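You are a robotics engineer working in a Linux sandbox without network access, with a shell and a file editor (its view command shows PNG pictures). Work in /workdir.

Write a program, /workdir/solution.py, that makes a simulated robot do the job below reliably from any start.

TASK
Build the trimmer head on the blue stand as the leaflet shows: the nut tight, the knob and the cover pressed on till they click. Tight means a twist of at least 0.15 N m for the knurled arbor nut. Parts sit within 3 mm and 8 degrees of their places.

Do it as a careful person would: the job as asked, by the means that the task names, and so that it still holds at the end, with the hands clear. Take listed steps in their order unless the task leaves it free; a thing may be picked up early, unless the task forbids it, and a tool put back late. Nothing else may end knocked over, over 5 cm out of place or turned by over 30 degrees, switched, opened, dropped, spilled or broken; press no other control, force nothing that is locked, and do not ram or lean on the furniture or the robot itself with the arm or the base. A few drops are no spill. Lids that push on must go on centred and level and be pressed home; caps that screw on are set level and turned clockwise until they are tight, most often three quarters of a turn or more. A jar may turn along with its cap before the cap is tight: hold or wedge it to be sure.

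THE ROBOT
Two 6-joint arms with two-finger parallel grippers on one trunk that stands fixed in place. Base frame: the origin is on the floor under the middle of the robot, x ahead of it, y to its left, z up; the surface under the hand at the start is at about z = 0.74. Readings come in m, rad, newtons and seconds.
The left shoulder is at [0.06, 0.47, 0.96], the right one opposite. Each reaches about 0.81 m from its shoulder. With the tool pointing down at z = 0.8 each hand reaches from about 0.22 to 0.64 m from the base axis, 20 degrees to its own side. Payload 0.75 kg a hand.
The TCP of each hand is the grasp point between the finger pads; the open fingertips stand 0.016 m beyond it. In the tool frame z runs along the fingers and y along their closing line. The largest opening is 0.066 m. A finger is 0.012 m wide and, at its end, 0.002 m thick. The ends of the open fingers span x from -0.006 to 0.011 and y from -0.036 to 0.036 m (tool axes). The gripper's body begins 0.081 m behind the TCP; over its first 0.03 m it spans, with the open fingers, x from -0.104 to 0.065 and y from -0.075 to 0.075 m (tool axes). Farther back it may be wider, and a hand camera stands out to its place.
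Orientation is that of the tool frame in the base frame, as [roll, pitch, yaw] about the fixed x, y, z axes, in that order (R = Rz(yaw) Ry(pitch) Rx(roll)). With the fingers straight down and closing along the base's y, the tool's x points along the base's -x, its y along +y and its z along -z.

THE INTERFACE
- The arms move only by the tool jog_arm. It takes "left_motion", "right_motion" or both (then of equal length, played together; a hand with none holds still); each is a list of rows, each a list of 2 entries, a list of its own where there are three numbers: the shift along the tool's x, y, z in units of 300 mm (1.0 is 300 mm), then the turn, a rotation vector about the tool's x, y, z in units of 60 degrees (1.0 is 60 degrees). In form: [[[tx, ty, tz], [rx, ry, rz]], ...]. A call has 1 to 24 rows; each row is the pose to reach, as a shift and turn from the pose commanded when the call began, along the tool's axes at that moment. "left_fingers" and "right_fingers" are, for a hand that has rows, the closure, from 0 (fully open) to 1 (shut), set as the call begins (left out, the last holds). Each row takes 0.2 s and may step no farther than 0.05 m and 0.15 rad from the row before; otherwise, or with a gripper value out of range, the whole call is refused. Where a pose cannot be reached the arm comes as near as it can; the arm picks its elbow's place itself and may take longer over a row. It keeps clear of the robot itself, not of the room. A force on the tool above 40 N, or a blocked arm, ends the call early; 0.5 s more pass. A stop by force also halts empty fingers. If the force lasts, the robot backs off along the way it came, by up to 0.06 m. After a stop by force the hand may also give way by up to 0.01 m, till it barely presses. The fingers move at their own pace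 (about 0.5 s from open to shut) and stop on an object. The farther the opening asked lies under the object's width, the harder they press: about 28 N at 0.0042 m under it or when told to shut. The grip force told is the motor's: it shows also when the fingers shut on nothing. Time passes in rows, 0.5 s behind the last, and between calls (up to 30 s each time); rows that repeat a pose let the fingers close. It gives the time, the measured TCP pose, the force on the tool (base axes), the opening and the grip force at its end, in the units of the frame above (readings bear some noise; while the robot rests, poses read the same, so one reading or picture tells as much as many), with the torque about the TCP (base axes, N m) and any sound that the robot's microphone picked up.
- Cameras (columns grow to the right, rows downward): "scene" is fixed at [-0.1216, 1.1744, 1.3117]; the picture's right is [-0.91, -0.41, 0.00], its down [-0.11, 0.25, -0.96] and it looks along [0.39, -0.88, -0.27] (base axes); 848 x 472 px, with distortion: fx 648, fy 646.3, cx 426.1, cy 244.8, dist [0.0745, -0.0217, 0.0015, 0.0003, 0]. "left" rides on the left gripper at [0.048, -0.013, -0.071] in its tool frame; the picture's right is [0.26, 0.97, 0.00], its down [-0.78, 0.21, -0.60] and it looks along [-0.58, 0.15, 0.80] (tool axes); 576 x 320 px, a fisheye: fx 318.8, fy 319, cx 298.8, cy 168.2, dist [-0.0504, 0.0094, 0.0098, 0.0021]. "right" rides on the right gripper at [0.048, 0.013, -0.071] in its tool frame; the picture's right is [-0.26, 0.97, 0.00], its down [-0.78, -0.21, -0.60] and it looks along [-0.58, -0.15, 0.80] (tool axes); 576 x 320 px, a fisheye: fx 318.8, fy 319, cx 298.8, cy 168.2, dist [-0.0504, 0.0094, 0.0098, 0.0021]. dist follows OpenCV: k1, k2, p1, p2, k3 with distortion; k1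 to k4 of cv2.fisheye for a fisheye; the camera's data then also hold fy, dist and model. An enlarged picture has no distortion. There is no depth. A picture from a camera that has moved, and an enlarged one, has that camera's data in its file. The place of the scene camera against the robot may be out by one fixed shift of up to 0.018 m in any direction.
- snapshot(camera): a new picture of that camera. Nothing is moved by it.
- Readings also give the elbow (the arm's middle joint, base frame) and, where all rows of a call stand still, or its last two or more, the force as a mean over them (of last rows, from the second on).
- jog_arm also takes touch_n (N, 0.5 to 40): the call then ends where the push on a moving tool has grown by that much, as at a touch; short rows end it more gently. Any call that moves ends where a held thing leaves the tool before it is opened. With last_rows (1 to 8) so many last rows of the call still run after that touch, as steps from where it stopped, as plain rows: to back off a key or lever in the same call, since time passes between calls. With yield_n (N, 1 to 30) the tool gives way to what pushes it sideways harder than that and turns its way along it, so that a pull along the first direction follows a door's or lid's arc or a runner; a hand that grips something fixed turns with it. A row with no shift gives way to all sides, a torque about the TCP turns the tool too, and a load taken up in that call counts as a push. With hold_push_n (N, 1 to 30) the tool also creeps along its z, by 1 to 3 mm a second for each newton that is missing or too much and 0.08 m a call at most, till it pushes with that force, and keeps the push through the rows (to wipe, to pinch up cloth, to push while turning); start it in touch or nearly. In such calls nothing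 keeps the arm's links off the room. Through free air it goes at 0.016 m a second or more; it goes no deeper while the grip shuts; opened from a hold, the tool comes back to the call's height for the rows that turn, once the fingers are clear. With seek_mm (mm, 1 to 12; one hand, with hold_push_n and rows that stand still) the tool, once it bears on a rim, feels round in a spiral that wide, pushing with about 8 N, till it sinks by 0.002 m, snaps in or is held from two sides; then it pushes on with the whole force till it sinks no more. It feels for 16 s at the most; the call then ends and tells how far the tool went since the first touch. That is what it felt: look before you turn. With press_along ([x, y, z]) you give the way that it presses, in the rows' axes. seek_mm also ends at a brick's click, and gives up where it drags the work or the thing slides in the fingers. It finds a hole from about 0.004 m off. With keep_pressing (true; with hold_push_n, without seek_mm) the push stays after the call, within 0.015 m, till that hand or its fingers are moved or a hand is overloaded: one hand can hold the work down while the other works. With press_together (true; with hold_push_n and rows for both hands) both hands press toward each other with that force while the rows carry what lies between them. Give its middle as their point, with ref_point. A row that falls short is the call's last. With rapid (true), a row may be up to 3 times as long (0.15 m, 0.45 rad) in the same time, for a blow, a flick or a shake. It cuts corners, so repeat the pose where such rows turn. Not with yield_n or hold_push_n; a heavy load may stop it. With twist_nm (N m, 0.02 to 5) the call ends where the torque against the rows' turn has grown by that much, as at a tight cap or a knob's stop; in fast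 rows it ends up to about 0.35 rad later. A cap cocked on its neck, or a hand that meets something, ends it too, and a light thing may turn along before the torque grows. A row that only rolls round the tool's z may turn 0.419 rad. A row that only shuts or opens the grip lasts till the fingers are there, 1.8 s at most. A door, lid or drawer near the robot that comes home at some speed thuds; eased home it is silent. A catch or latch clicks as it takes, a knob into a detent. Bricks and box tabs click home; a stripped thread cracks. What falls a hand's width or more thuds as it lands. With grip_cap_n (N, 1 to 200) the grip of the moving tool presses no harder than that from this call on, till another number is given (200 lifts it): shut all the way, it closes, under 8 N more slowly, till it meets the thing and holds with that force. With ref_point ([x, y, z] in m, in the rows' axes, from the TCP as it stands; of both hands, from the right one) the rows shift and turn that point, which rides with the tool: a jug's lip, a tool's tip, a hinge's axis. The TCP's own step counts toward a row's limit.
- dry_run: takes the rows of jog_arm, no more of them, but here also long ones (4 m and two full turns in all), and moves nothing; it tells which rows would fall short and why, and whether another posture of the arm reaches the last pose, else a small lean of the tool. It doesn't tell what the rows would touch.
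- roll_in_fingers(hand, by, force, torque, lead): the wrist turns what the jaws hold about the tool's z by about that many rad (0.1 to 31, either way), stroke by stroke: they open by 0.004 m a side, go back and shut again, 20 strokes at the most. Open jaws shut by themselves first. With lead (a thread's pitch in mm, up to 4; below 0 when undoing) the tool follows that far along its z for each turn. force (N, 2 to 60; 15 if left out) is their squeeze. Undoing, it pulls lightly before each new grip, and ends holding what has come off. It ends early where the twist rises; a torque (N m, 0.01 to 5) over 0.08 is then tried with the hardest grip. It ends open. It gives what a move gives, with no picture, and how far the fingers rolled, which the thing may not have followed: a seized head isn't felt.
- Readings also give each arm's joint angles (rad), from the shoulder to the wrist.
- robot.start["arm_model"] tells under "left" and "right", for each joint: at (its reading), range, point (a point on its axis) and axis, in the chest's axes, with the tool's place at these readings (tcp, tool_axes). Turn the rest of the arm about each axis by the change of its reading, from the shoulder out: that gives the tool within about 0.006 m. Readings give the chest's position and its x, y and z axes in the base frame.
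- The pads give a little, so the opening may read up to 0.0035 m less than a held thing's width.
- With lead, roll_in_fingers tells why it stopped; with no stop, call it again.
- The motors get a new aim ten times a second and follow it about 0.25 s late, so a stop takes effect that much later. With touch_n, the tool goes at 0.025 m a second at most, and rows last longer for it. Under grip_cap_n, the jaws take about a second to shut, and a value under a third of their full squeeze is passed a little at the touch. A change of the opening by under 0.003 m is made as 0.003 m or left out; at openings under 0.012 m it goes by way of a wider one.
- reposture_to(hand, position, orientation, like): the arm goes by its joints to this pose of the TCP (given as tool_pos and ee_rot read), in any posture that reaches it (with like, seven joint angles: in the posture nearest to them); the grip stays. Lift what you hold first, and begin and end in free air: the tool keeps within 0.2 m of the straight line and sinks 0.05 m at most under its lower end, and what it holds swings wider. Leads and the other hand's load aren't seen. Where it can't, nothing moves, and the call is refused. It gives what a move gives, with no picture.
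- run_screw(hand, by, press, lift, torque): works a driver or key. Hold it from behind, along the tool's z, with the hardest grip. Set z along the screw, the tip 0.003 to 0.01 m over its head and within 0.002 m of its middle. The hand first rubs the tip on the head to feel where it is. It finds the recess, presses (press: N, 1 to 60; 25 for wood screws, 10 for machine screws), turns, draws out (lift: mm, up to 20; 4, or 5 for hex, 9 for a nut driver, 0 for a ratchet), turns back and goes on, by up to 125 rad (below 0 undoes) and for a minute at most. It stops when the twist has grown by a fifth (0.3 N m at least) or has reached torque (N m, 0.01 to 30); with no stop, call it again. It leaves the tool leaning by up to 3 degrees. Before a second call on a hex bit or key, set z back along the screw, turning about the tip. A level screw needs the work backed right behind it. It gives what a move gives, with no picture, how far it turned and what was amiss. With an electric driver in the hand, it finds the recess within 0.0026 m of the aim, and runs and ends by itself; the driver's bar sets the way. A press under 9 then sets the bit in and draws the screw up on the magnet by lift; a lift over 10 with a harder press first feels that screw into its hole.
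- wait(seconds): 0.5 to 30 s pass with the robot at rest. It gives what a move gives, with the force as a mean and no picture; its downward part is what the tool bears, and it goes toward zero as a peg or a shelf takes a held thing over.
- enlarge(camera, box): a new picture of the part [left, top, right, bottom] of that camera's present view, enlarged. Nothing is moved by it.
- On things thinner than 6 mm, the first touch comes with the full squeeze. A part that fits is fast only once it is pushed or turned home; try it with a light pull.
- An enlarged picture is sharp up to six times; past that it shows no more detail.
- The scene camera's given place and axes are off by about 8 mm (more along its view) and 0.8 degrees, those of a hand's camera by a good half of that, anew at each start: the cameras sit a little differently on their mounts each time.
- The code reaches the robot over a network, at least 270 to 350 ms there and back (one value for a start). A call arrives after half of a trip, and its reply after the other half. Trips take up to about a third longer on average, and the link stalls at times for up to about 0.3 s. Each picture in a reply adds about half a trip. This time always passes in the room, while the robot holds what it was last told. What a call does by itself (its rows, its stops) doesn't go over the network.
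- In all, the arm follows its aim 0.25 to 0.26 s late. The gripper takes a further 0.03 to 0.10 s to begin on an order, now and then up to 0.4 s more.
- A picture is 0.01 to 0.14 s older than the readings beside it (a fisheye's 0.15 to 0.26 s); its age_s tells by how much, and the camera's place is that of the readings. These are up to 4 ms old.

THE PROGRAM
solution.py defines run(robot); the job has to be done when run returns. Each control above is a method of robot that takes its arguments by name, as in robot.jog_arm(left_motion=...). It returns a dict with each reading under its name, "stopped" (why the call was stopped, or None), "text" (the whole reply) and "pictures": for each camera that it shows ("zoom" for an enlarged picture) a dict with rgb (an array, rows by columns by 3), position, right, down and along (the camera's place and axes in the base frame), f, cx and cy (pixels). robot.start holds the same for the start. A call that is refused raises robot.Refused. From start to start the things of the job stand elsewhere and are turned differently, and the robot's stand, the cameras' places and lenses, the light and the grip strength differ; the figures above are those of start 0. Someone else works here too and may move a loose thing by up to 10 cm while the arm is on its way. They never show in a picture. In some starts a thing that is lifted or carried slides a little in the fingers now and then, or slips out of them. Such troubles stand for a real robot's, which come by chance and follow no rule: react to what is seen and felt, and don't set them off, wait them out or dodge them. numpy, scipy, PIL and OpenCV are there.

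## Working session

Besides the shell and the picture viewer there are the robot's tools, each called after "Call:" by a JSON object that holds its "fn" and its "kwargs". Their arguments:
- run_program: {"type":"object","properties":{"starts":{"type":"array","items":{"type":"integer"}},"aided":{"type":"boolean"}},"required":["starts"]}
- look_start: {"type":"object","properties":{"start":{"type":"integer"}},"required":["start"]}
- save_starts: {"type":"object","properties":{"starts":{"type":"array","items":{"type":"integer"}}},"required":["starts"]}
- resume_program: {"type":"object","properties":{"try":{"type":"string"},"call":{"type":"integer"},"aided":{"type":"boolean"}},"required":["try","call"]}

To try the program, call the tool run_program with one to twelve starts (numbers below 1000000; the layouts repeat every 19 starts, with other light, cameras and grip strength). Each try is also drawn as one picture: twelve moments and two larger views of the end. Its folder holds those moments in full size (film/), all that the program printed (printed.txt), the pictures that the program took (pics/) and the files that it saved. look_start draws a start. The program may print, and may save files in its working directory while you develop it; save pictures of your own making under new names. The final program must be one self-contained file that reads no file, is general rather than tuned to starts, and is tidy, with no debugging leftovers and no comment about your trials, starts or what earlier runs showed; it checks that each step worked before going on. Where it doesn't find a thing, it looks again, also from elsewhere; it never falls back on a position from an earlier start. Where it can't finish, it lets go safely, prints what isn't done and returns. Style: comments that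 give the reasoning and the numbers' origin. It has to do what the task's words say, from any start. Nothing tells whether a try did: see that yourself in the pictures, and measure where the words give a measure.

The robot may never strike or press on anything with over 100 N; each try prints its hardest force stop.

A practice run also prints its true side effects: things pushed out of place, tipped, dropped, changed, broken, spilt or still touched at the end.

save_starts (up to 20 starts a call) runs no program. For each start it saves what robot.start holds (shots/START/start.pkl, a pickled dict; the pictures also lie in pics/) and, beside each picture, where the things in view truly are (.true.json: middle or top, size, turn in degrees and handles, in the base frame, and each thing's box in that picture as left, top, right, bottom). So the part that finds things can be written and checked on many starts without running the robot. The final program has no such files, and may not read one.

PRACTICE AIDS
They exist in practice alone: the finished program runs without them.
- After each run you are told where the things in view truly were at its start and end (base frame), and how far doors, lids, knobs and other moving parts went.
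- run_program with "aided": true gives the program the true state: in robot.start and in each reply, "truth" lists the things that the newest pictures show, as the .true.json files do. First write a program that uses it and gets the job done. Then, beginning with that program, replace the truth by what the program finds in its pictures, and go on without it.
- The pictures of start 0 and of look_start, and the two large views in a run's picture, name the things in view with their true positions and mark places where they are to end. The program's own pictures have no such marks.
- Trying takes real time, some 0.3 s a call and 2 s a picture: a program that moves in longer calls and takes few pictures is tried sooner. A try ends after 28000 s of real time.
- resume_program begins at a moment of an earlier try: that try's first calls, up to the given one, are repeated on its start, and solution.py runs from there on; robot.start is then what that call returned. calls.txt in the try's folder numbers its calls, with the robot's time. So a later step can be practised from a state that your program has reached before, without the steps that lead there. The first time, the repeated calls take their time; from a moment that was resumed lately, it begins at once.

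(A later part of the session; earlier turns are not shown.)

View /workdir/m.png

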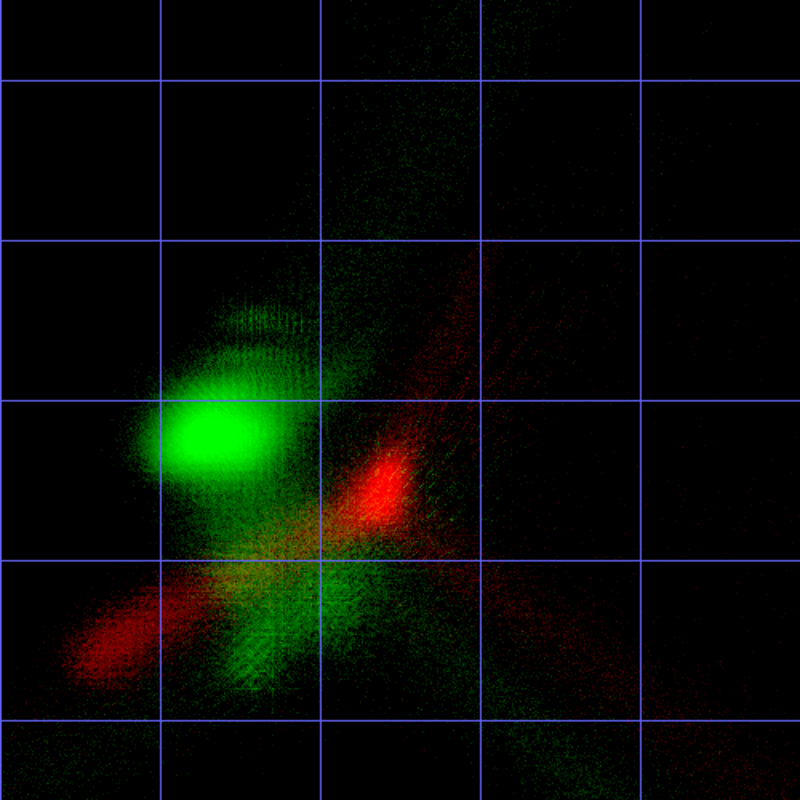

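```bash
cd /workdir && ls && wc -l src/* && cat src/25_colour.py && cat gl.py && cat t37.py
```

```text
build.sh
cal007.pkl
col.pkl
dev
dv.py
e1.py
e2.py
e3.py
ed.py
fing.pkl
gl.py
glances.pkl
hookcheck.py
keep
lg.sh
lying.pkl
m.png
maps.py
maps2.py
mock.py
mont.py
pics
plot.py
runs
shapes_dev.py
shots
solution.py
src
src_ctx3
src_ctx5
st1.py
standobs.pkl
start0
t1.py
t10.py
t11.py
t12.py
t13.py
t14.py
t15.py
t16.py
t17.py
t18.py
t19.py
t2.py
t20.py
t3.py
t30.py
t31.py
t32.py
t33.py
t34.py
t35.py
t36.py
t37.py
t38.py
t39.py
t4.py
t40.py
t5.py
t6.py
t7.py
t8.py
t9.py
t9b.py
t9c.py
truth.py
v
   114 src/00_head.py
   150 src/10_shape.py
   221 src/15_parts.py
   261 src/20_fit.py
    92 src/25_colour.py
   392 src/30_arm.py
    48 src/40_calibrate.py
    96 src/50_terrain.py
   158 src/60_plan.py
   302 src/70_bench.py
   353 src/80_job.py
  2187 total

# ------------------------------------------------------------------- clues by colour

# Tests on a pixel's log red / green (r), log blue / green (b) and log brightness (v), each less
# that of the wooden table, which takes out the light and the camera's cast. The bounds lie
# midway between the values measured on the parts and on what is round them.
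COLOURS = {
    "green": lambda r, b, v: np.hypot(r + 0.265, b - 0.225) < 0.06,
    "blue": lambda r, b, v: (r < -0.3) & (b > 0.42),
    "purple": lambda r, b, v: (r > -0.05) & (b > 0.48),
    "brass": lambda r, b, v: (b < -0.2) | ((v > 0.15) & (r < -0.1) & (b < 0.1)),
    "grey": lambda r, b, v: (b > 0.285) & (b < 0.43) & (r > -0.3) & (r < -0.1) & (v > -1.1),
    "black": lambda r, b, v: (b > 0.2) & (r < -0.1) & (v < -0.5),
    "wire": lambda r, b, v: (np.abs(v - cv2.medianBlur(v, 5)) > 0.05) & (r < 0) & (b > 0) & (b < 0.43),
}
CELL = 0.002
GRID = np.mgrid[0.15:0.9:CELL, -0.75:0.75:CELL].transpose(1, 2, 0)     # the table, seen from above


def fisheye(lens, eye, points):
    """Where points lie in a hand camera's whole picture."""
    c = apply(inv(eye), points)
    aside = np.linalg.norm(c[..., :2], axis=-1, keepdims=True) + 1e-12
    angle = np.minimum(np.arctan2(aside, c[..., 2:]), 1.4)
    bent = angle * np.polyval(list(lens["dist"])[::-1] + [1], angle ** 2)
    return [lens["cx"], lens["cy"]] + lens["f"] * bent * c[..., :2] / aside


def free_pixels(lens, eye, screens, margin=6):
    """The part of a hand camera's whole picture that these (shape, pose) pairs leave free."""
    free = np.ones(lens["rgb"].shape[:2], np.uint8)
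    for shape, T in screens:
        for lump in shape.lumps:
            cv2.fillConvexPoly(free, cv2.convexHull(fisheye(lens, eye, apply(T, lump)).astype(np.int32)), 0)
    return cv2.erode(free, disc(margin))


def sampled(mask, pixels):
    return cv2.remap(mask.astype(np.float32), pixels.astype(np.float32), None, cv2.INTER_LINEAR)


class Glance:
    """A hand camera's whole picture, for finding where to look closer."""

    def __init__(self, picture, eye, screens):
        self.lens, self.eye = picture, eye
        log = np.log(cv2.GaussianBlur(picture["rgb"], (0, 0), 0.6).astype(np.float32) + 8)
        tints = np.array([log[..., 0] - log[..., 1], log[..., 2] - log[..., 1], log.mean(2)])
        unclipped = picture["rgb"].max(2) < 235
        wood = (tints[0] > 0.1) & (tints[1] < -0.2) & (tints[1] > -0.7) & unclipped
        usual = np.array([0.2, -0.34, 5.0], np.float32)
        self.tints = tints - (np.median(tints[:, wood], 1) if wood.mean() > 0.015 else usual)[:, None, None]
        self.free = free_pixels(picture, eye, screens)

    def from_above(self, colour, z, known=()):
        """Where on the level plane at z the picture shows that colour (None: anything)."""
        mask = self.free * free_pixels(self.lens, self.eye, known, 2)
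        if colour:
            mask *= COLOURS[colour](*self.tints)
        return sampled(mask, fisheye(self.lens, self.eye, np.dstack([GRID, np.full(GRID.shape[:2], z)])))

    def clues(self, shape, known=()):
        """Patches of the part's colour and size that belong to nothing known, as (strength,
        point); a full one has 0.45."""
        z = TABLE + 5 * MM + min(shape.height / 2, 0.02) * (shape.colour != "blue")
        patch = self.from_above(shape.colour, z, known)
        if shape.colour in ("blue", "wire"):    # fills in the stand's grey hub and the spring's bore
            patch = cv2.morphologyEx(patch, cv2.MORPH_CLOSE, disc(0.5 * shape.radius / CELL))
        size = 0.6 * shape.extent / CELL
        match = cv2.GaussianBlur(patch, (0, 0), size) - cv2.GaussianBlur(patch, (0, 0), 2 * size)
        peaks = (match == cv2.dilate(match, disc(4))) & (match > 0.04)
        return [(float(strength), np.r_[xy, z]) for strength, xy in zip(match[peaks], GRID[peaks])]


def disc(radius):
    return cv2.getStructuringElement(cv2.MORPH_ELLIPSE, (2 * int(radius) + 1,) * 2)


def find_boards(glances):
    """The green boards, as (shape, pose) pairs."""
    green, seen = (sum(glance.from_above(colour, BOARD_TOP) for glance in glances) for colour in ("green", None))
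    mask = cv2.morphologyEx((green > 0.3 * np.maximum(seen, 1)).astype(np.uint8), cv2.MORPH_OPEN, disc(3))
    count, labels = cv2.connectedComponents(mask)
    boards = []
    for label in range(1, count):
        cells = GRID[labels == label]
        if len(cells) * CELL ** 2 > 0.012:      # a board has 0.04 square metres, less what lies on it
            middle, sides, degrees = cv2.minAreaRect((cells / MM).astype(np.float32))
            boards.append((slab("board", *np.add(sides, 2), 9),
                           shift(*np.multiply(middle, MM), TABLE) @ spin(degrees * DEG)))
    return boards

from dv import *
D=pickle.load(open('/workdir/glances.pkl','rb'))
def gls(run):
    out=[]
    for lens,eye,free in D[run]:
        g=Glance(dict(lens,rgb=cv2.imdecode(lens['rgb'],1)),eye,[]); g.free=np.unpackbits(free).reshape(320,576); out.append(g)
    return out
def lay(run): return truth(int(run.split('start')[1])%19)
from t35 import *
for d in sorted(glob.glob('runs/03[12345]_*')):
    run=d[5:]; n=int(run.split('start')[1]); G=glances(run); B=find_boards(G); out=[]
    tb=[t for t in truth(n%19) if 'board' in t['name']]
    for sh,T in B:
        s=np.array(sh.boxes[0][1][:2])*2; t=min(tb,key=lambda t:norm(T[:3,3]-t['centre'])); a=heading(T[:,np.argmax(s)])/DEG
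        e=np.array([s.max()-219,s.min()-179,wrap(a-t['yaw'],180)])
        if (np.abs(e)>[10,10,4]).any(): out.append(f"{e.round()} at {T[:2,3].round(2)} d{norm(T[:3,3]-t['centre'])*1e3:.0f}")
    # rank of the true clue
    for th in truth(n%19):
        sh=SH.get(th['name'].split()[-1])
        if sh and sh is not STAND:
            cl=[c for g in G for c in g.clues(sh)]; good=max([s for s,p in cl if norm((p-th['centre'])[:2])<max(.022,.8*sh.radius)],default=0)
            if good<.1: out.append(f'{sh.name}:{good:.2f}')
    if out or len(B)!=2: print(run,len(B),*out)
```

```bash
cd /workdir && cat src/70_bench.py
```

```text
# --------------------------------------------------------------- what lies on the bench

LEAFLET = [HOUSING, WASHER, NUT, EYELET, EYELET, SPRING, SPOOL, KNOB, COVER]
RIVALS = {NUT: [EYELET], EYELET: [NUT], WASHER: [SPRING]}   # whose picture a model may also fit
# The stand is looked at from these (distance, turn, lean), which move every joint.
CALIBRATION_VIEWS = [(0.26, 0, 0), (0.22, -1.1, -0.15), (0.24, -0.6, 0.2),
                     (0.22, 0, -0.4), (0.24, 0.6, 0.2), (0.22, 1.1, -0.15)]


class Thing:
    """A part, or the stand with what sits on it, and where it was last seen."""

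    def __init__(self, shape):
        self.shape = shape
        self.T = self.near = None   # its pose, or while that is unknown, a point near it
        self.ends = 0.0             # the evidence so far that its ends are as T has them
        self.fast = False           # it has clicked, or is tight
        self.failures = 0           # to seat it with the present grip
        self.missed = []            # hand poses at which it could not be gripped

    @property
    def middle(self):
        return self.shape.middle(self.T)

    def lose(self, T):
        self.T, self.near, self.ends = None, self.shape.middle(T), 0.0

    def told_apart(self, T, before, view, screens):
        """Of the poses that look like T, the one that agrees with the pose before. Where this
        view hardly shows which end is which, the earlier ones decide."""
        shape = self.shape
        if shape.ends_alike:
            T = shape.flipped(T) if T[:3, 2] @ before[:3, 2] < 0 else T
            tumbled = between(T[:3, 2], before[:3, 2]) > 40 * DEG
            # A clear view of an end gives 30 to 50.
            self.ends = min(self.ends, 20) * (not tumbled) + end_evidence(view, shape, T, screens)
            if self.ends < 0:
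                T, self.ends = shape.flipped(T), -self.ends
        return T if shape.either_end else shape.nearest(T, before)


class Bench:
    """Finds the things with the hand cameras, and keeps the hands clear of them."""

    def __init__(self, robot):
        self.arms = [Arm(robot, side) for side in ("left", "right")]
        self.busy = None            # the arm that is not parked
        self.head = Thing(Head([(STAND, np.eye(4))]))
        self.loose = [Thing(shape) for shape in LEAFLET]
        self.boards, self.battens = [], []
        self.outline = np.zeros((0, 3))     # points round all that was seen of the work

    @property
    def holder(self):
        return next((arm for arm in self.arms if arm.load), None)

    def lying(self):
        return [thing for thing in [self.head] + self.loose if all(thing is not arm.load for arm in self.arms)]

    def known(self, but=None):
        return [(thing.shape, thing.T) for thing in self.lying() if thing.T is not None and thing is not but]

    def terrain(self, but=None, more=()):
        return Terrain([*self.boards, *self.battens, *self.known(but), *more], self.outline)

    def on_head(self, point):
        return self.head.T is not None and norm((point - self.head.middle)[:2]) < STAND.radius + 0.01

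    def levels(self, thing, point):
        """The heights on which a thing that is seen near this point may rest."""
        if thing is self.head:
            return [TABLE]
        if self.on_head(point):
            return list(TABLE + np.arange(0, self.head.shape.height + 0.004, 0.008))
        return [TABLE, BOARD_TOP] + [BOARD_TOP + BATTEN.height] * (thing.shape is WASHER)

    def note(self, thing, T):
        thing.T = T
        rim = np.array([thing.shape.radius * flat(k * np.pi / 6) for k in range(12)])
        self.outline = np.vstack([self.outline, thing.middle + rim])

    # --- getting about

    def nearest_arm(self, point):
        return min(self.arms, key=lambda arm: (arm.load is not None, arm.distance(point)))

    def park(self):
        if self.busy:
            self.busy.travel(self.busy.parked(), self.terrain())
        self.busy = None

    def move(self, arm, T):
        """One arm works at a time; the other waits by its shoulder."""
        if self.busy is not arm:
            self.park()
        self.busy = arm
        arm.travel(T, self.terrain())

    def hover(self, arm, T):
        """Moves to T, or as far above it as is needed to be clear of everything."""
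        self.move(arm, arm.drawn_in(raised(T, arm.headroom(T[None], self.terrain())[0]), 0.585))
        if not arm.load:
            arm.grip(OPEN)

    # --- finding

    def get_bearings(self):
        """Finds the stand and calibrates both arms on it."""
        sightings, fingers, stay = [], {}, 0
        for arm in self.arms:
            fingers[arm] = self.find_fingers(arm)
            for distance, turn, lean in CALIBRATION_VIEWS * 3:
                if self.head.T is None:
                    self.find_stand(arm)
                    stay += 1
                self.hover(arm, arm.gaze(self.head.middle, distance, turn, lean))
                view = arm.look(self.head.middle, 0.09)
                # Before its calibration an arm may be wrong by 3 cm.
                ray = unit(self.head.middle - view.eye[:3, 3])
                guesses = [shift(*ray * error) @ self.head.T for error in np.linspace(-0.03, 0.03, 13)]
                fit = search(view, STAND, guesses, 0.04, (0.02, 0.06), arm.screens())
                if fit.score < STAND.sure:
                    self.head.lose(self.head.T)
                    continue
                sightings.append((arm, arm.q, inv(view.eye) @ fit.T, stay))
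                misfits = calibrate(sightings, fingers)
                self.outline = self.outline[:0]
                self.note(self.head, arm.eye() @ sightings[-1][2])
                good = [s for s, misfit in zip(sightings, misfits) if misfit < 1.6 * MM]
                if sum(s[0] is arm for s in good) >= len(CALIBRATION_VIEWS):
                    sightings = good
                    break
            else:
                raise Trouble(f"the {arm.side} camera's views of the stand do not agree")
        calibrate(sightings, fingers)

    def find_fingers(self, arm):
        """The black fingers need a light background, so the hand tries several places."""
        for y in 0.13, 0.2, 0.05, 0.27:
            self.hover(arm, pose(hand_down(0.35 * arm.mirror, 0.2), (0.33, -y * arm.mirror, TABLE + 0.29)))
            fit = fit_fingers(arm)
            if fit.score > 0.4:
                return fit.T
        raise Trouble(f"the {arm.side} camera does not make out its fingers")

    def find_stand(self, arm):
        """Scans the middle of the table, with an arm that need not be calibrated yet."""
        targets = [np.array([x, y, TABLE]) for x in (0.45, 0.33) for y in (0, -0.2, 0.2)]
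        for target in [self.head.near] * (self.head.near is not None) + targets:
            self.hover(arm, arm.gaze(target, 0.42, off=0.36))
            clues = sorted(arm.glance().clues(STAND), key=lambda clue: 0.6 * norm(clue[1] - target) - clue[0])
            for _, point in clues[:2]:
                view = arm.look(point, 0.11)
                fit = identify(view, self.head.shape, point, 0.05, TABLE + np.linspace(-0.045, 0.045, 11), arm.screens())
                if fit.score > STAND.sure and fit.count > 150:
                    return self.note(self.head, fit.T)
        raise Trouble("the stand is nowhere to be seen")

    def glance_at(self, point, turn, distance=0.38):
        arm = self.nearest_arm(point)
        self.hover(arm, arm.gaze(np.r_[point[:2], TABLE], distance, turn, -0.15, off=0.42))
        return arm.glance()

    def survey(self):
        """Finds the boards, which lie to either side of the stand, and then the parts."""
        glances = []
        for side in 1, -1:
            target = self.head.middle + [0, 0.22 * side, 0]
            for turn in 0, -0.7, 0.7:
                glances.append(self.glance_at(target, turn))
                self.boards = [board for board in find_boards(glances) if norm(board[1][:3, 3] - self.head.middle) < 0.45]
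                target = next((T[:3, 3] for _, T in self.boards if norm(T[:3, 3] - target) < 0.25), target)
        self.outline = np.vstack([self.outline] + [apply(T, shape.skin[::41]) for shape, T in self.boards])
        self.follow_clues(glances)
        for shape, T in self.known():
            if shape is WASHER and shape.middle(T)[2] > BOARD_TOP + 5 * MM and self.boards:
                board, at = min(self.boards, key=lambda board: norm(board[1][:3, 3] - T[:3, 3]))
                along = heading(at[:, np.argmax(board.boxes[0][1][:2])])
                self.battens = [(BATTEN, shift(*T[:2, 3], BOARD_TOP) @ spin(along))]
        return True

    def find_missing(self):
        """Looks where a lost thing was last seen, then all over the work, from ever other sides."""
        for thing in self.lying():
            targets = [T[:3, 3] for _, T in self.boards]
            targets += [np.mean(self.outline, 0) + [x, y, 0] for x in (-0.08, 0.08) for y in (0, -0.35, 0.35)]
            for turn, target in product((0, -0.9, 0.9), [thing.near] * (thing.near is not None) + targets):
                if thing.T is None:
                    self.follow_clues([self.glance_at(target, turn)])
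            if thing.T is None:
                raise Trouble(f"the {thing.shape.name} is nowhere to be seen")

    def follow_clues(self, glances):
        """Takes a close look at the likeliest patches of each missing thing's colour."""
        terrain = self.terrain()

        def promise(thing, strength, point):
            astray = max(terrain.outside[terrain.cells(point)] - 0.04, 0)
            nearby = 0 if thing.near is None else max(0.2 - norm((point - thing.near)[:2]), 0)
            return strength - 3 * astray + nearby

        # Big things first: once they are known, they give no false clues to small ones.
        for thing in sorted(self.lying(), key=lambda thing: -thing.shape.radius):
            clues = [(promise(thing, *clue), clue[1]) for glance in glances if thing.T is None
                     for clue in glance.clues(thing.shape, self.known())]
            if thing.T is None and thing.near is not None and self.on_head(thing.near):
                clues.append((0.15, self.head.T[:3, 3] + 0.045 * UP))    # grey on grey gives no clue
            tried = []
            for chance, point in sorted(clues, key=lambda clue: -clue[0]):
                if thing.T is not None or chance < 0.02 or len(tried) > len(glances) // 2 + 2:
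                    break
                if all(norm(point - other) > 0.015 for other in tried):
                    tried.append(point)
                    self.examine(thing, point)

    def examine(self, thing, point):
        arm, shape = self.nearest_arm(point), thing.shape
        self.hover(arm, arm.gaze(point, 0.17 + shape.extent))
        radius, levels = max(0.025, 0.85 * shape.radius), self.levels(thing, point)
        view, screens = arm.look(point, shape.extent + radius), arm.screens() + self.known()
        fit = identify(view, shape, point, radius, levels, screens)
        others = self.known()
        if self.head.T is not None:
            others += [(member, self.head.T @ T) for member, T in self.head.shape.members]
        if fit.score < shape.sure or any(other.colour == shape.colour and
                                         norm(other.middle(T) - shape.middle(fit.T)) < 0.009 for other, T in others):
            return
        middle = shape.middle(fit.T)
        if all(identify(view, rival, middle, 0.006, levels, screens).evidence < fit.evidence
               for rival in RIVALS.get(shape, ())):
            self.note(thing, settled(view, shape, fit.T, levels[:3], screens))

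    # --- looking again

    def see(self, arm, thing, radius):
        """Measures a thing's pose anew from where the arm is; someone may have moved it."""
        shape, levels, others = thing.shape, self.levels(thing, thing.middle), self.known(thing)
        if thing is self.head:
            shape = Head(shape.members, [(guest, inv(thing.T) @ T) for guest, T in others if self.on_head(T[:3, 3])])
        view, screens = arm.look(shape.middle(thing.T), shape.extent + radius), arm.screens() + others
        fit = search(view, shape, [thing.T], radius, (0.004, 0.05), screens)
        if not arm.load:    # a part in the hand hides too much of what shows the turn
            fit = best_turned(view, shape, fit, screens, 10)
        if fit.score < shape.sure + 0.15:
            anew = identify(view, shape, shape.middle(thing.T), radius + 0.015, levels, screens)
            fit = anew if anew.score > fit.score + 0.05 else fit
        if fit.score < shape.sure - 0.08:
            thing.lose(thing.T)
            raise Trouble(f"the {shape.name} is not where it was")
        T = thing.told_apart(fit.T, thing.T, view, screens)
        self.note(thing, settled(view, shape, T, levels[:3], screens))

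    def see_member(self, arm, shape):
        """Measures the head's pose by one of its parts, which sits on it with some play."""
        head = self.head.shape
        T = self.head.T @ head.place(shape)
        screens = arm.screens() + [(other, self.head.T @ at) for other, at in head.members if other is not shape]
        view = arm.look(shape.middle(T), shape.extent + 0.004)
        fit = search(view, shape, [T], 3 * MM, (MM, 0.02), screens)
        if fit.score > shape.sure:
            self.head.T = fit.T @ inv(head.place(shape))

    def see_held(self, arm):
        """Measures how the part lies in the fingers; it may have slid, or swung between the pads."""
        shape, T = arm.load.shape, arm.tips() @ arm.hold
        view, screens = arm.look(shape.middle(T), shape.extent + 0.008), arm.screens()[:1]
        pivot = arm.tips() @ shift(z=-4 * MM)
        guesses = [pivot @ pose(rot([0, angle, 0]), (0, 0, z)) @ inv(pivot) @ T
                   for angle in np.linspace(-0.6, 0.6, 13) for z in (0, 4 * MM)]
        fit = search(view, shape, [T], 4 * MM, (2 * MM, 0.05), screens)
        if fit.score < shape.sure + 0.2:
            fit = max(fit, search(view, shape, guesses, 8 * MM, (3 * MM, 0.08), screens), key=lambda f: f.evidence)
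        if fit.score > shape.sure - 0.15:
            arm.hold = inv(arm.tips()) @ arm.load.told_apart(fit.T, T, view, screens)

    def inspect(self, thing, radius=0.015):
        arm = self.nearest_arm(thing.middle)
        on_head = self.on_head(thing.middle)
        if on_head and self.busy and not self.busy.load and self.busy.distance(thing.middle) < 0.66:
            arm = self.busy
        self.hover(arm, arm.gaze(self.head.middle, 0.22, lean=-0.1) if on_head else
                   arm.gaze(thing.middle, 0.17 + thing.shape.extent))
        if on_head and thing is not self.head:
            before = self.head.T
            self.see(arm, self.head, 0.015)
            thing.T = self.head.T @ inv(before) @ thing.T
        self.see(arm, thing, radius)

    def see_before(self, arm, thing, T, back):
        """Looks at a thing from as near to the hand's working pose T as has it in sight, so that
        the arm's errors are the same in seeing and in working."""
        poses = np.array([T @ shift(z=-back - more) for more in (0, 0.03, 0.06, 0.1)] + [arm.gaze(thing.middle, 0.2)])
        poses = np.array([arm.drawn_in(at, 0.585) for at in lifted(poses, arm.headroom(poses, self.terrain()))])
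        camera = inv(arm.tips()) @ arm.eye()
        free = free_pixels(arm.lens, camera, [(Fingers(OPEN), np.eye(4))])
        points = apply(thing.T, thing.shape.lumps[0][::5])
        seen = sampled(free, np.array([fisheye(arm.lens, at @ camera, points) for at in poses])).mean(1)
        away = np.linalg.norm((poses - T)[:, :3, 3], axis=1) + [0, 0, 0, 0, 0.2]
        self.hover(arm, poses[np.argmax(np.minimum(seen, 0.7) - away + arm.postures(poses)[2])])
        self.see(arm, thing, 0.008)
```

```bash
cd /workdir && cat src/80_job.py
```

```text
# --------------------------------------------------------------------------- the job

REACH = 0.572           # up to here from its shoulder, a hand can stand upright over the nut
NUT_HOME = 38 * MM      # the nut's height on the stand when it bears on the washer
PITCH = 1.5 * MM
SNAPPING = KNOB, COVER
TIGHT = 0.15            # N m, from the task


class Job(Bench):
    """Each step tells whether its aim is reached; else it does the next thing toward it."""

    def __init__(self, robot):
        super().__init__(robot)
        self.home = None        # the stand's place, once it has been drawn from there

    def build(self):
        for arm in self.arms:
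            arm.start_up()
        self.get_bearings()
        self.survey()
        for _ in range(len(LEAFLET) + 3):
            if not self.loose:
                return self.persist(self.push_stand_back)
            if self.loose[0].shape in (HOUSING, NUT):
                self.persist(self.draw_stand_near)
            self.persist(self.mount)
        raise Trouble("parts that were mounted keep coming off")

    def persist(self, step):
        troubles = []
        for _ in range(18):
            try:
                self.find_missing()
                if step():
                    return
            except Trouble as trouble:
                troubles.append(trouble)
                if len(troubles) > 7:
                    raise
        raise Trouble("it does not come right")

    def give_up(self):
        """Puts down what a hand holds, on a free spot if there is one, and takes the hands away."""
        for _ in range(3):
            with suppress(Trouble):
                if self.holder:
                    self.carry(self.holder.load, [])
                return self.park()

    # --- parts

    def seats(self, shape):
        how = HANDLING[shape]
        seat = self.head.T @ self.head.shape.place(how.on) @ shift(z=how.z * MM)
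        seats = [seat]
        if shape is EYELET:
            filled = [self.head.T @ T for member, T in self.head.shape.members if member is EYELET]
            seats = [slot for slot in (seat @ shift(SLOT), seat @ shift(-SLOT))
                     if all(norm((slot - T)[:3, 3]) > 0.02 for T in filled)]
        return seats if shape.round else seats + [seat @ spin(np.pi) for seat in seats]

    def seat_for(self, shape, T):
        return shape.nearest(min(self.seats(shape), key=lambda seat: norm((seat - T)[:3, 3])), T)

    def mount(self):
        """Brings the leaflet's next part to its seat, and sees that it is there."""
        part, shape = self.loose[0], self.loose[0].shape
        for later in self.loose[1:]:
            if later not in self.lying() or norm((later.middle - self.head.middle)[:2]) < HOUSING.radius:
                self.carry(later, [])
                return False
        if not self.holder:
            if shape is HOUSING and not self.on_head(part.middle):
                self.inspect(self.head)     # the housing in the hand will hide the key
            self.inspect(part)
            seat = self.seat_for(shape, part.T)
            if shape is NUT:
                seat = raised(seat, NUT_HOME - HANDLING[NUT].z * MM)
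            *aside, high = part.middle - shape.middle(seat)
            # The fits leave under 2 mm of play; the rest is for the error of seeing. What has
            # clicked or is tight gets the benefit of more doubt, since it must not be pulled at.
            leeway = 3 if part.fast else 1
            in_line = norm(aside) < 3.5 * MM * leeway and norm(gap(seat, part.T)[3:]) < 7 * DEG * leeway
            down = abs(high) < (6 * leeway if shape in SNAPPING else 2.8) * MM
            if in_line and down and (part.fast or shape not in (NUT, *SNAPPING)):
                self.loose.remove(part)
                sits = seat if shape in (WASHER, NUT) else part.T
                self.head.shape = Head(self.head.shape.members + [(shape, inv(self.head.T) @ sits)])
                return True
            if in_line and down and shape in SNAPPING:
                arm = self.take(part, Plan(self.arms, shape, self.terrain(part), [seat]))
                self.snap_on(arm)
                return False
            if in_line and shape is NUT and high < 12 * MM:
                self.tighten(part, min(high, 9 * MM))
                return False
            if in_line and shape is SPOOL and high < 0:
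                self.doubt(SPRING)      # without it the spool sits 5 mm lower
                return False
        self.carry(part, self.seats(shape))
        return False

    def doubt(self, shape):
        """Counts a part that was mounted as loose again, so that it is looked at anew."""
        part, head = Thing(shape), self.head.shape
        part.T = self.head.T @ head.place(shape)
        self.head.shape = Head([member for member in head.members if member[0] is not shape])
        self.loose.insert(0, part)

    def carry(self, part, seats, keep_free=()):
        """Takes the part one stage on its way: to a seat, or to a spot where it is gripped anew."""
        plan = Plan(self.arms, part.shape, self.terrain(part, keep_free), seats)
        if not self.holder:
            part.failures *= self.on_head(part.middle)
            self.take(part, plan).rise(0.045)
        arm = self.holder
        self.see_held(arm)
        T, seating = plan.put(arm, may_seat=part.failures < 2)
        if seating:
            part.failures += 1
            self.insert(arm, T @ arm.hold)
        else:
            self.set_down(arm, T @ arm.hold)

    def take(self, part, plan):
        """Grips a part where it lies, and gives the arm."""
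        arm, grasp, T = plan.pick(part.T, self.terrain(part), part.missed)
        shape, G, before = part.shape, inv(part.T) @ T, part.T
        self.see_before(arm, part, T, 0.045)
        now = shape.nearest(part.T, before)
        if norm(gap(before, now)[3:]) > 8 * DEG:
            raise Trouble(f"the {shape.name} lies otherwise than it seemed to")
        T = now @ G
        part.missed.append(T)
        arm.grip(grasp.opening)
        entry = apply(part.T, shape.skin)[:, 2].max() - T[2, 3] + 2 * MM
        self.move(arm, raised(T, entry + 7 * MM))
        # Where the tips are to graze the ground, they are let down till they feel it.
        grazing = self.terrain(part).room(T[None], Fingers(grasp.opening).skin, 1)[0] < MM
        if arm.lower(T, floor=-(4 if grazing else 0.5) * MM, entry=entry) > 2.5 * MM:
            raise Trouble(f"the fingers met something on their way to the {shape.name}")
        arm.grip(0)
        # The pads give, so the opening may read up to 3.5 mm less than the part's width.
        if not max(grasp.width - 4 * MM, 1.5 * MM) < arm.width < grasp.width + 2 * MM:
            arm.grip(grasp.opening)
            raise Trouble(f"the fingers did not close on the {shape.name} as planned")
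        arm.load, arm.grasp, arm.hold, arm.clicks = part, grasp, inv(arm.tips()) @ part.T, 0
        arm.hold[1, 3] = inv(G)[1, 3]       # the fingers centre it
        part.fast, part.missed = False, []
        return arm

    def let_go(self, arm, play):
        part, arm.load = arm.load, None
        part.T = arm.tips() @ arm.hold
        arm.grip(arm.grasp.width + play)
        arm.rise(0.025)

    def set_down(self, arm, place):
        shape = arm.load.shape
        self.move(arm, raised(place, 0.012) @ inv(arm.hold))
        self.see_held(arm)
        arm.lower(place @ inv(arm.hold), shape.middle(arm.hold), floor=-4 * MM)
        self.let_go(arm, arm.grasp.opening - arm.grasp.width)

    def view_seat(self, arm, T):
        """Looks at the head from as near to T as the part in the hand leaves it in sight."""
        free = free_pixels(arm.lens, arm.eye(), arm.screens())
        skin = self.head.shape.skin
        points = apply(self.head.T, skin[::len(skin) // 300])
        poses = np.array([arm.drawn_in(shift(*aside * flat(k * np.pi / 6) + above * UP) @ T, 0.58)
                          for aside in (0, 0.03, 0.06, 0.09, 0.12) for k in range(12) for above in (0, 0.04)])
        poses = lifted(poses, arm.headroom(poses, self.terrain()))
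        poses = poses[arm.postures(poses)[2]]
        camera = inv(arm.tips()) @ arm.eye()
        seen = sampled(free, np.array([fisheye(arm.lens, at @ camera, points) for at in poses])).mean(1)
        away = np.linalg.norm((poses - T)[:, :3, 3], axis=1)
        self.hover(arm, poses[np.argmax(np.minimum(seen, 0.55) - 1.5 * away)])
        self.see(arm, self.head, 0.012)
        base = HANDLING[arm.load.shape].on
        if base is not STAND:
            self.see_member(arm, base)

    def insert(self, arm, place):
        part, shape = arm.load, arm.load.shape
        entry = HANDLING[shape].entry * MM
        self.view_seat(arm, raised(place, entry + 0.02) @ inv(arm.hold))
        seat = self.seat_for(shape, place)
        for _ in range(2):
            hold = arm.hold
            self.move(arm, raised(seat, entry + 7 * MM) @ inv(hold))
            self.see_held(arm)
            if norm(gap(hold, arm.hold) / np.repeat([2 * MM, 1.5 * DEG], 3)) < 1:
                break
        T = seat @ inv(arm.hold)
        foot = apply(inv(T), shape.middle(seat) - UP * shape.height / 2)
        # Where the fingers would land before the part does, it is let go to slide home.
        floor = max(1.5 * MM - self.terrain().room(T[None], Fingers(arm.grasp.width + RELEASE).skin, 1)[0], -2 * MM)
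        arm.clicks = 0
        height = arm.lower(T, foot, floor, 3, entry)
        for turn in 2, -2, 4, -4:
            if shape is HOUSING and 2 * MM < height < 7 * MM:       # it sits on top of the key
                height = arm.lower(seat @ spin(turn * DEG) @ inv(arm.hold), foot, floor, 1, entry)
        if height > max(floor + 2.2 * MM, HANDLING[shape].guided * MM):
            arm.rise(entry + 0.01 - height)
            raise Trouble(f"the {shape.name} stops {height / MM:.0f} mm above its seat")
        if shape in SNAPPING:
            self.snap_on(arm)
        else:
            self.let_go(arm, RELEASE)
        part.T = seat

    def snap_on(self, arm):
        part = arm.load
        with suppress(Trouble):
            arm.press()
        part.fast = arm.clicks > 0
        if arm.load:
            self.let_go(arm, RELEASE)

    def tighten(self, nut, loose):
        """Runs the nut down by loose, till the twist rises, and then pulls it tight. Those last
        strokes are short, since fingers that slip for long roll off the nut."""
        arm = self.nearest_arm(self.head.middle)

        def on_nut():
            height = NUT_HOME + max(loose, 0) + 4 * MM
            return pose(hand_down(arm.bearing(self.head.middle)), self.head.T[:3, 3] + height * UP)

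        self.hover(arm, raised(on_nut(), 0.07))
        self.see(arm, self.head, 0.008)
        arm.grip(0.032)
        self.move(arm, raised(on_nut(), 0.021))
        if arm.lower(on_nut(), entry=0.014) > 2.5 * MM:
            raise Trouble("the fingers met something on their way to the nut")
        stops = 0
        # The thread may take some turns late, so this goes on past the reckoned number of turns.
        while stops < 2 and loose > -4 * PITCH:
            angle = 1.6 if stops else np.clip(2 * np.pi * loose / PITCH + 0.6, 2.8, 5.4)
            # Going down a little faster than the nut, the hand presses it into the thread.
            turned, resisted = arm.stroke(on_nut()[:3, 3], angle, 2 * MM * (loose > PITCH), twist_nm=TIGHT)
            loose, stops = loose - max(turned, 1) * PITCH / (2 * np.pi), (stops + 1) * resisted
        # After such a stop the hand swings back and loosens the nut, so the last stroke has none.
        arm.stroke(on_nut()[:3, 3], 1.2)
        nut.fast = stops == 2
        nut.T = NUT.centred(nut.T[:3, :3], self.head.T[:3, 3] + (NUT_HOME + max(loose, 0) + NUT.height / 2) * UP)
        arm.rise(0.025)

    # --- the stand

    def draw_stand_near(self):
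        """The nut can only be turned by an upright hand, so a far stand is drawn nearer first.
        It weighs more than a hand may lift, and slides on the table."""
        if not self.holder and min(arm.distance(self.head.middle) for arm in self.arms) < REACH:
            return True
        way, in_the_way = self.stand_way()
        if self.holder or in_the_way:
            part = self.holder.load if self.holder else in_the_way[0]
            if not self.holder:
                self.inspect(part)
            self.carry(part, [], [(LANE, shift(*share * way) @ self.head.T) for share in (0, 0.5, 1)])
            return False
        self.inspect(self.head)
        grasps = grasps_of(STAND)
        if len(self.head.shape.members) > 1:    # the housing covers the hub, so by the stud
            grasps = [Grasp(raised(grasp.G, 21 * MM), 0.01, 0.024, 0) for grasp in grasps]
        starts = self.head.T @ TURNS
        poses = starts[:, None] @ np.array([grasp.G for grasp in grasps])
        # The pads creep off the hub when they are pulled edgewise, so pulling flat is preferred.
        cost = (handling_costs(self.arms, self.terrain(), starts, grasps)
                + handling_costs(self.arms, self.terrain(self.head), shift(*way) @ starts, grasps)
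                - 2 * np.abs(poses[..., :3, 1] @ unit(way))[..., None])
        if np.isinf(cost.min()):
            raise Trouble("the stand is out of reach")
        start, index, side = np.unravel_index(cost.argmin(), cost.shape)
        arm, T = self.arms[side], poses[start, index]
        edgewise = np.cross(T[:3, 1], UP)
        self.shove(arm, shift(*-4 * MM * (edgewise @ unit(way)) * edgewise) @ T, grasps[index].opening, 0, way)
        return False

    def stand_way(self):
        """The best shift that brings the stand within reach, and the parts that lie in its way."""
        here, terrain = self.head.T[:3, 3], self.terrain()
        ways = np.mgrid[-0.25:0:0.01, -0.2:0.2:0.01, 0:1].reshape(3, -1).T
        distances = np.array([arm.distance(here + ways) for arm in self.arms])
        near = distances.min(0) < REACH - 0.02
        ways, lengths = ways[near], np.linalg.norm(ways[near], axis=1)
        # Short, within the other arm's reach too, and not toward the table's edge.
        cost = lengths + np.maximum(distances.max(0)[near] - 0.61, 0) + 4 * terrain.outside[terrain.cells(here + ways)]

        def gaps(shape, T):
            points = (apply(T, shape.skin[::13]) - here) * [1, 1, 0]
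            ahead = points @ ways.T / lengths
            aside = (points ** 2).sum(1)[:, None] - ahead ** 2 + np.maximum(ahead - lengths, 0) ** 2
            return np.sqrt(np.where(ahead > 0, np.abs(aside), 1).min(0)) - STAND.radius

        for board in self.boards:
            cost += np.interp(gaps(*board), [0, 0.004, 0.015], [1, 0.05, 0])
        rooms = [gaps(part.shape, part.T) if part in self.lying() else 1 + 0 * cost for part in self.loose]
        best = np.argmin(cost + np.interp(rooms, [0.0059, 0.006, 0.025], [0.08, 0.02, 0]).sum(0))
        return ways[best], [part for part, room in zip(self.loose, rooms) if room[best] < 0.006]

    def push_stand_back(self):
        """Returns the stand to its place, with the open fingers against its rim."""
        if self.home is None or norm(self.home - self.head.T[:3, 3]) < 0.025:
            return True
        self.inspect(self.head)
        back, terrain, options = self.home - self.head.T[:3, 3], self.terrain(), []
        for arm, turn, lean in product(self.arms, np.linspace(-0.8, 0.8, 9), (0.45, 0.32, 0.2, 0.1, 0)):
            along = flat(heading(back) + turn)
            # The open fingers touch the rim when their tips are 62 mm from the stand's axis.
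            T = pose(hand_down(heading(along), lean), self.head.T[:3, 3] - 0.072 * along + 4.5 * MM * UP)
            way = (0.01 + back @ along) * along
            cost = arm.strain(np.array([T, shift(*way) @ T])).max() + terrain.cost(T[None], OPEN)[0] + 10 * abs(turn)
            options.append((cost, arm, T, way))
        cost, arm, T, way = min(options, key=lambda option: option[0])
        if np.isinf(cost):
            raise Trouble("there is no room to push the stand back")
        self.shove(arm, T, OPEN, OPEN, way)
        return False

    def shove(self, arm, T, opening, holding, way):
        """Sets the fingers on the stand at T, slides it, and looks how far it has come."""
        planned = self.head.T[:3, 3]
        self.see_before(arm, self.head, T, 0.07)
        before = self.head.T
        T = shift(*before[:3, 3] - planned) @ T
        if self.home is None:
            self.home = before[:3, 3]
        arm.grip(opening)
        self.move(arm, raised(T, 0.019))
        if arm.lower(T, entry=0.011) > 3.5 * MM:
            raise Trouble("the fingers met something on their way to the stand")
        arm.grip(holding)
        self.head.T = shift(*arm.drag(way)) @ before
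        arm.grip(opening)
        if holding:
            arm.line_to(shift(*-6 * MM * unit(way)) @ arm.tips())
        arm.rise(0.03)
        self.inspect(self.head, 0.035)


def run(robot):
    job = Job(robot)
    try:
        job.build()
        job.park()
    except (Trouble, robot.Refused) as trouble:
        left = ", ".join(part.shape.name for part in job.loose) or "the stand's return to its place"
        print(f"Not done: {left}. Last trouble: {trouble}")
        with suppress(robot.Refused):
            job.give_up()
```

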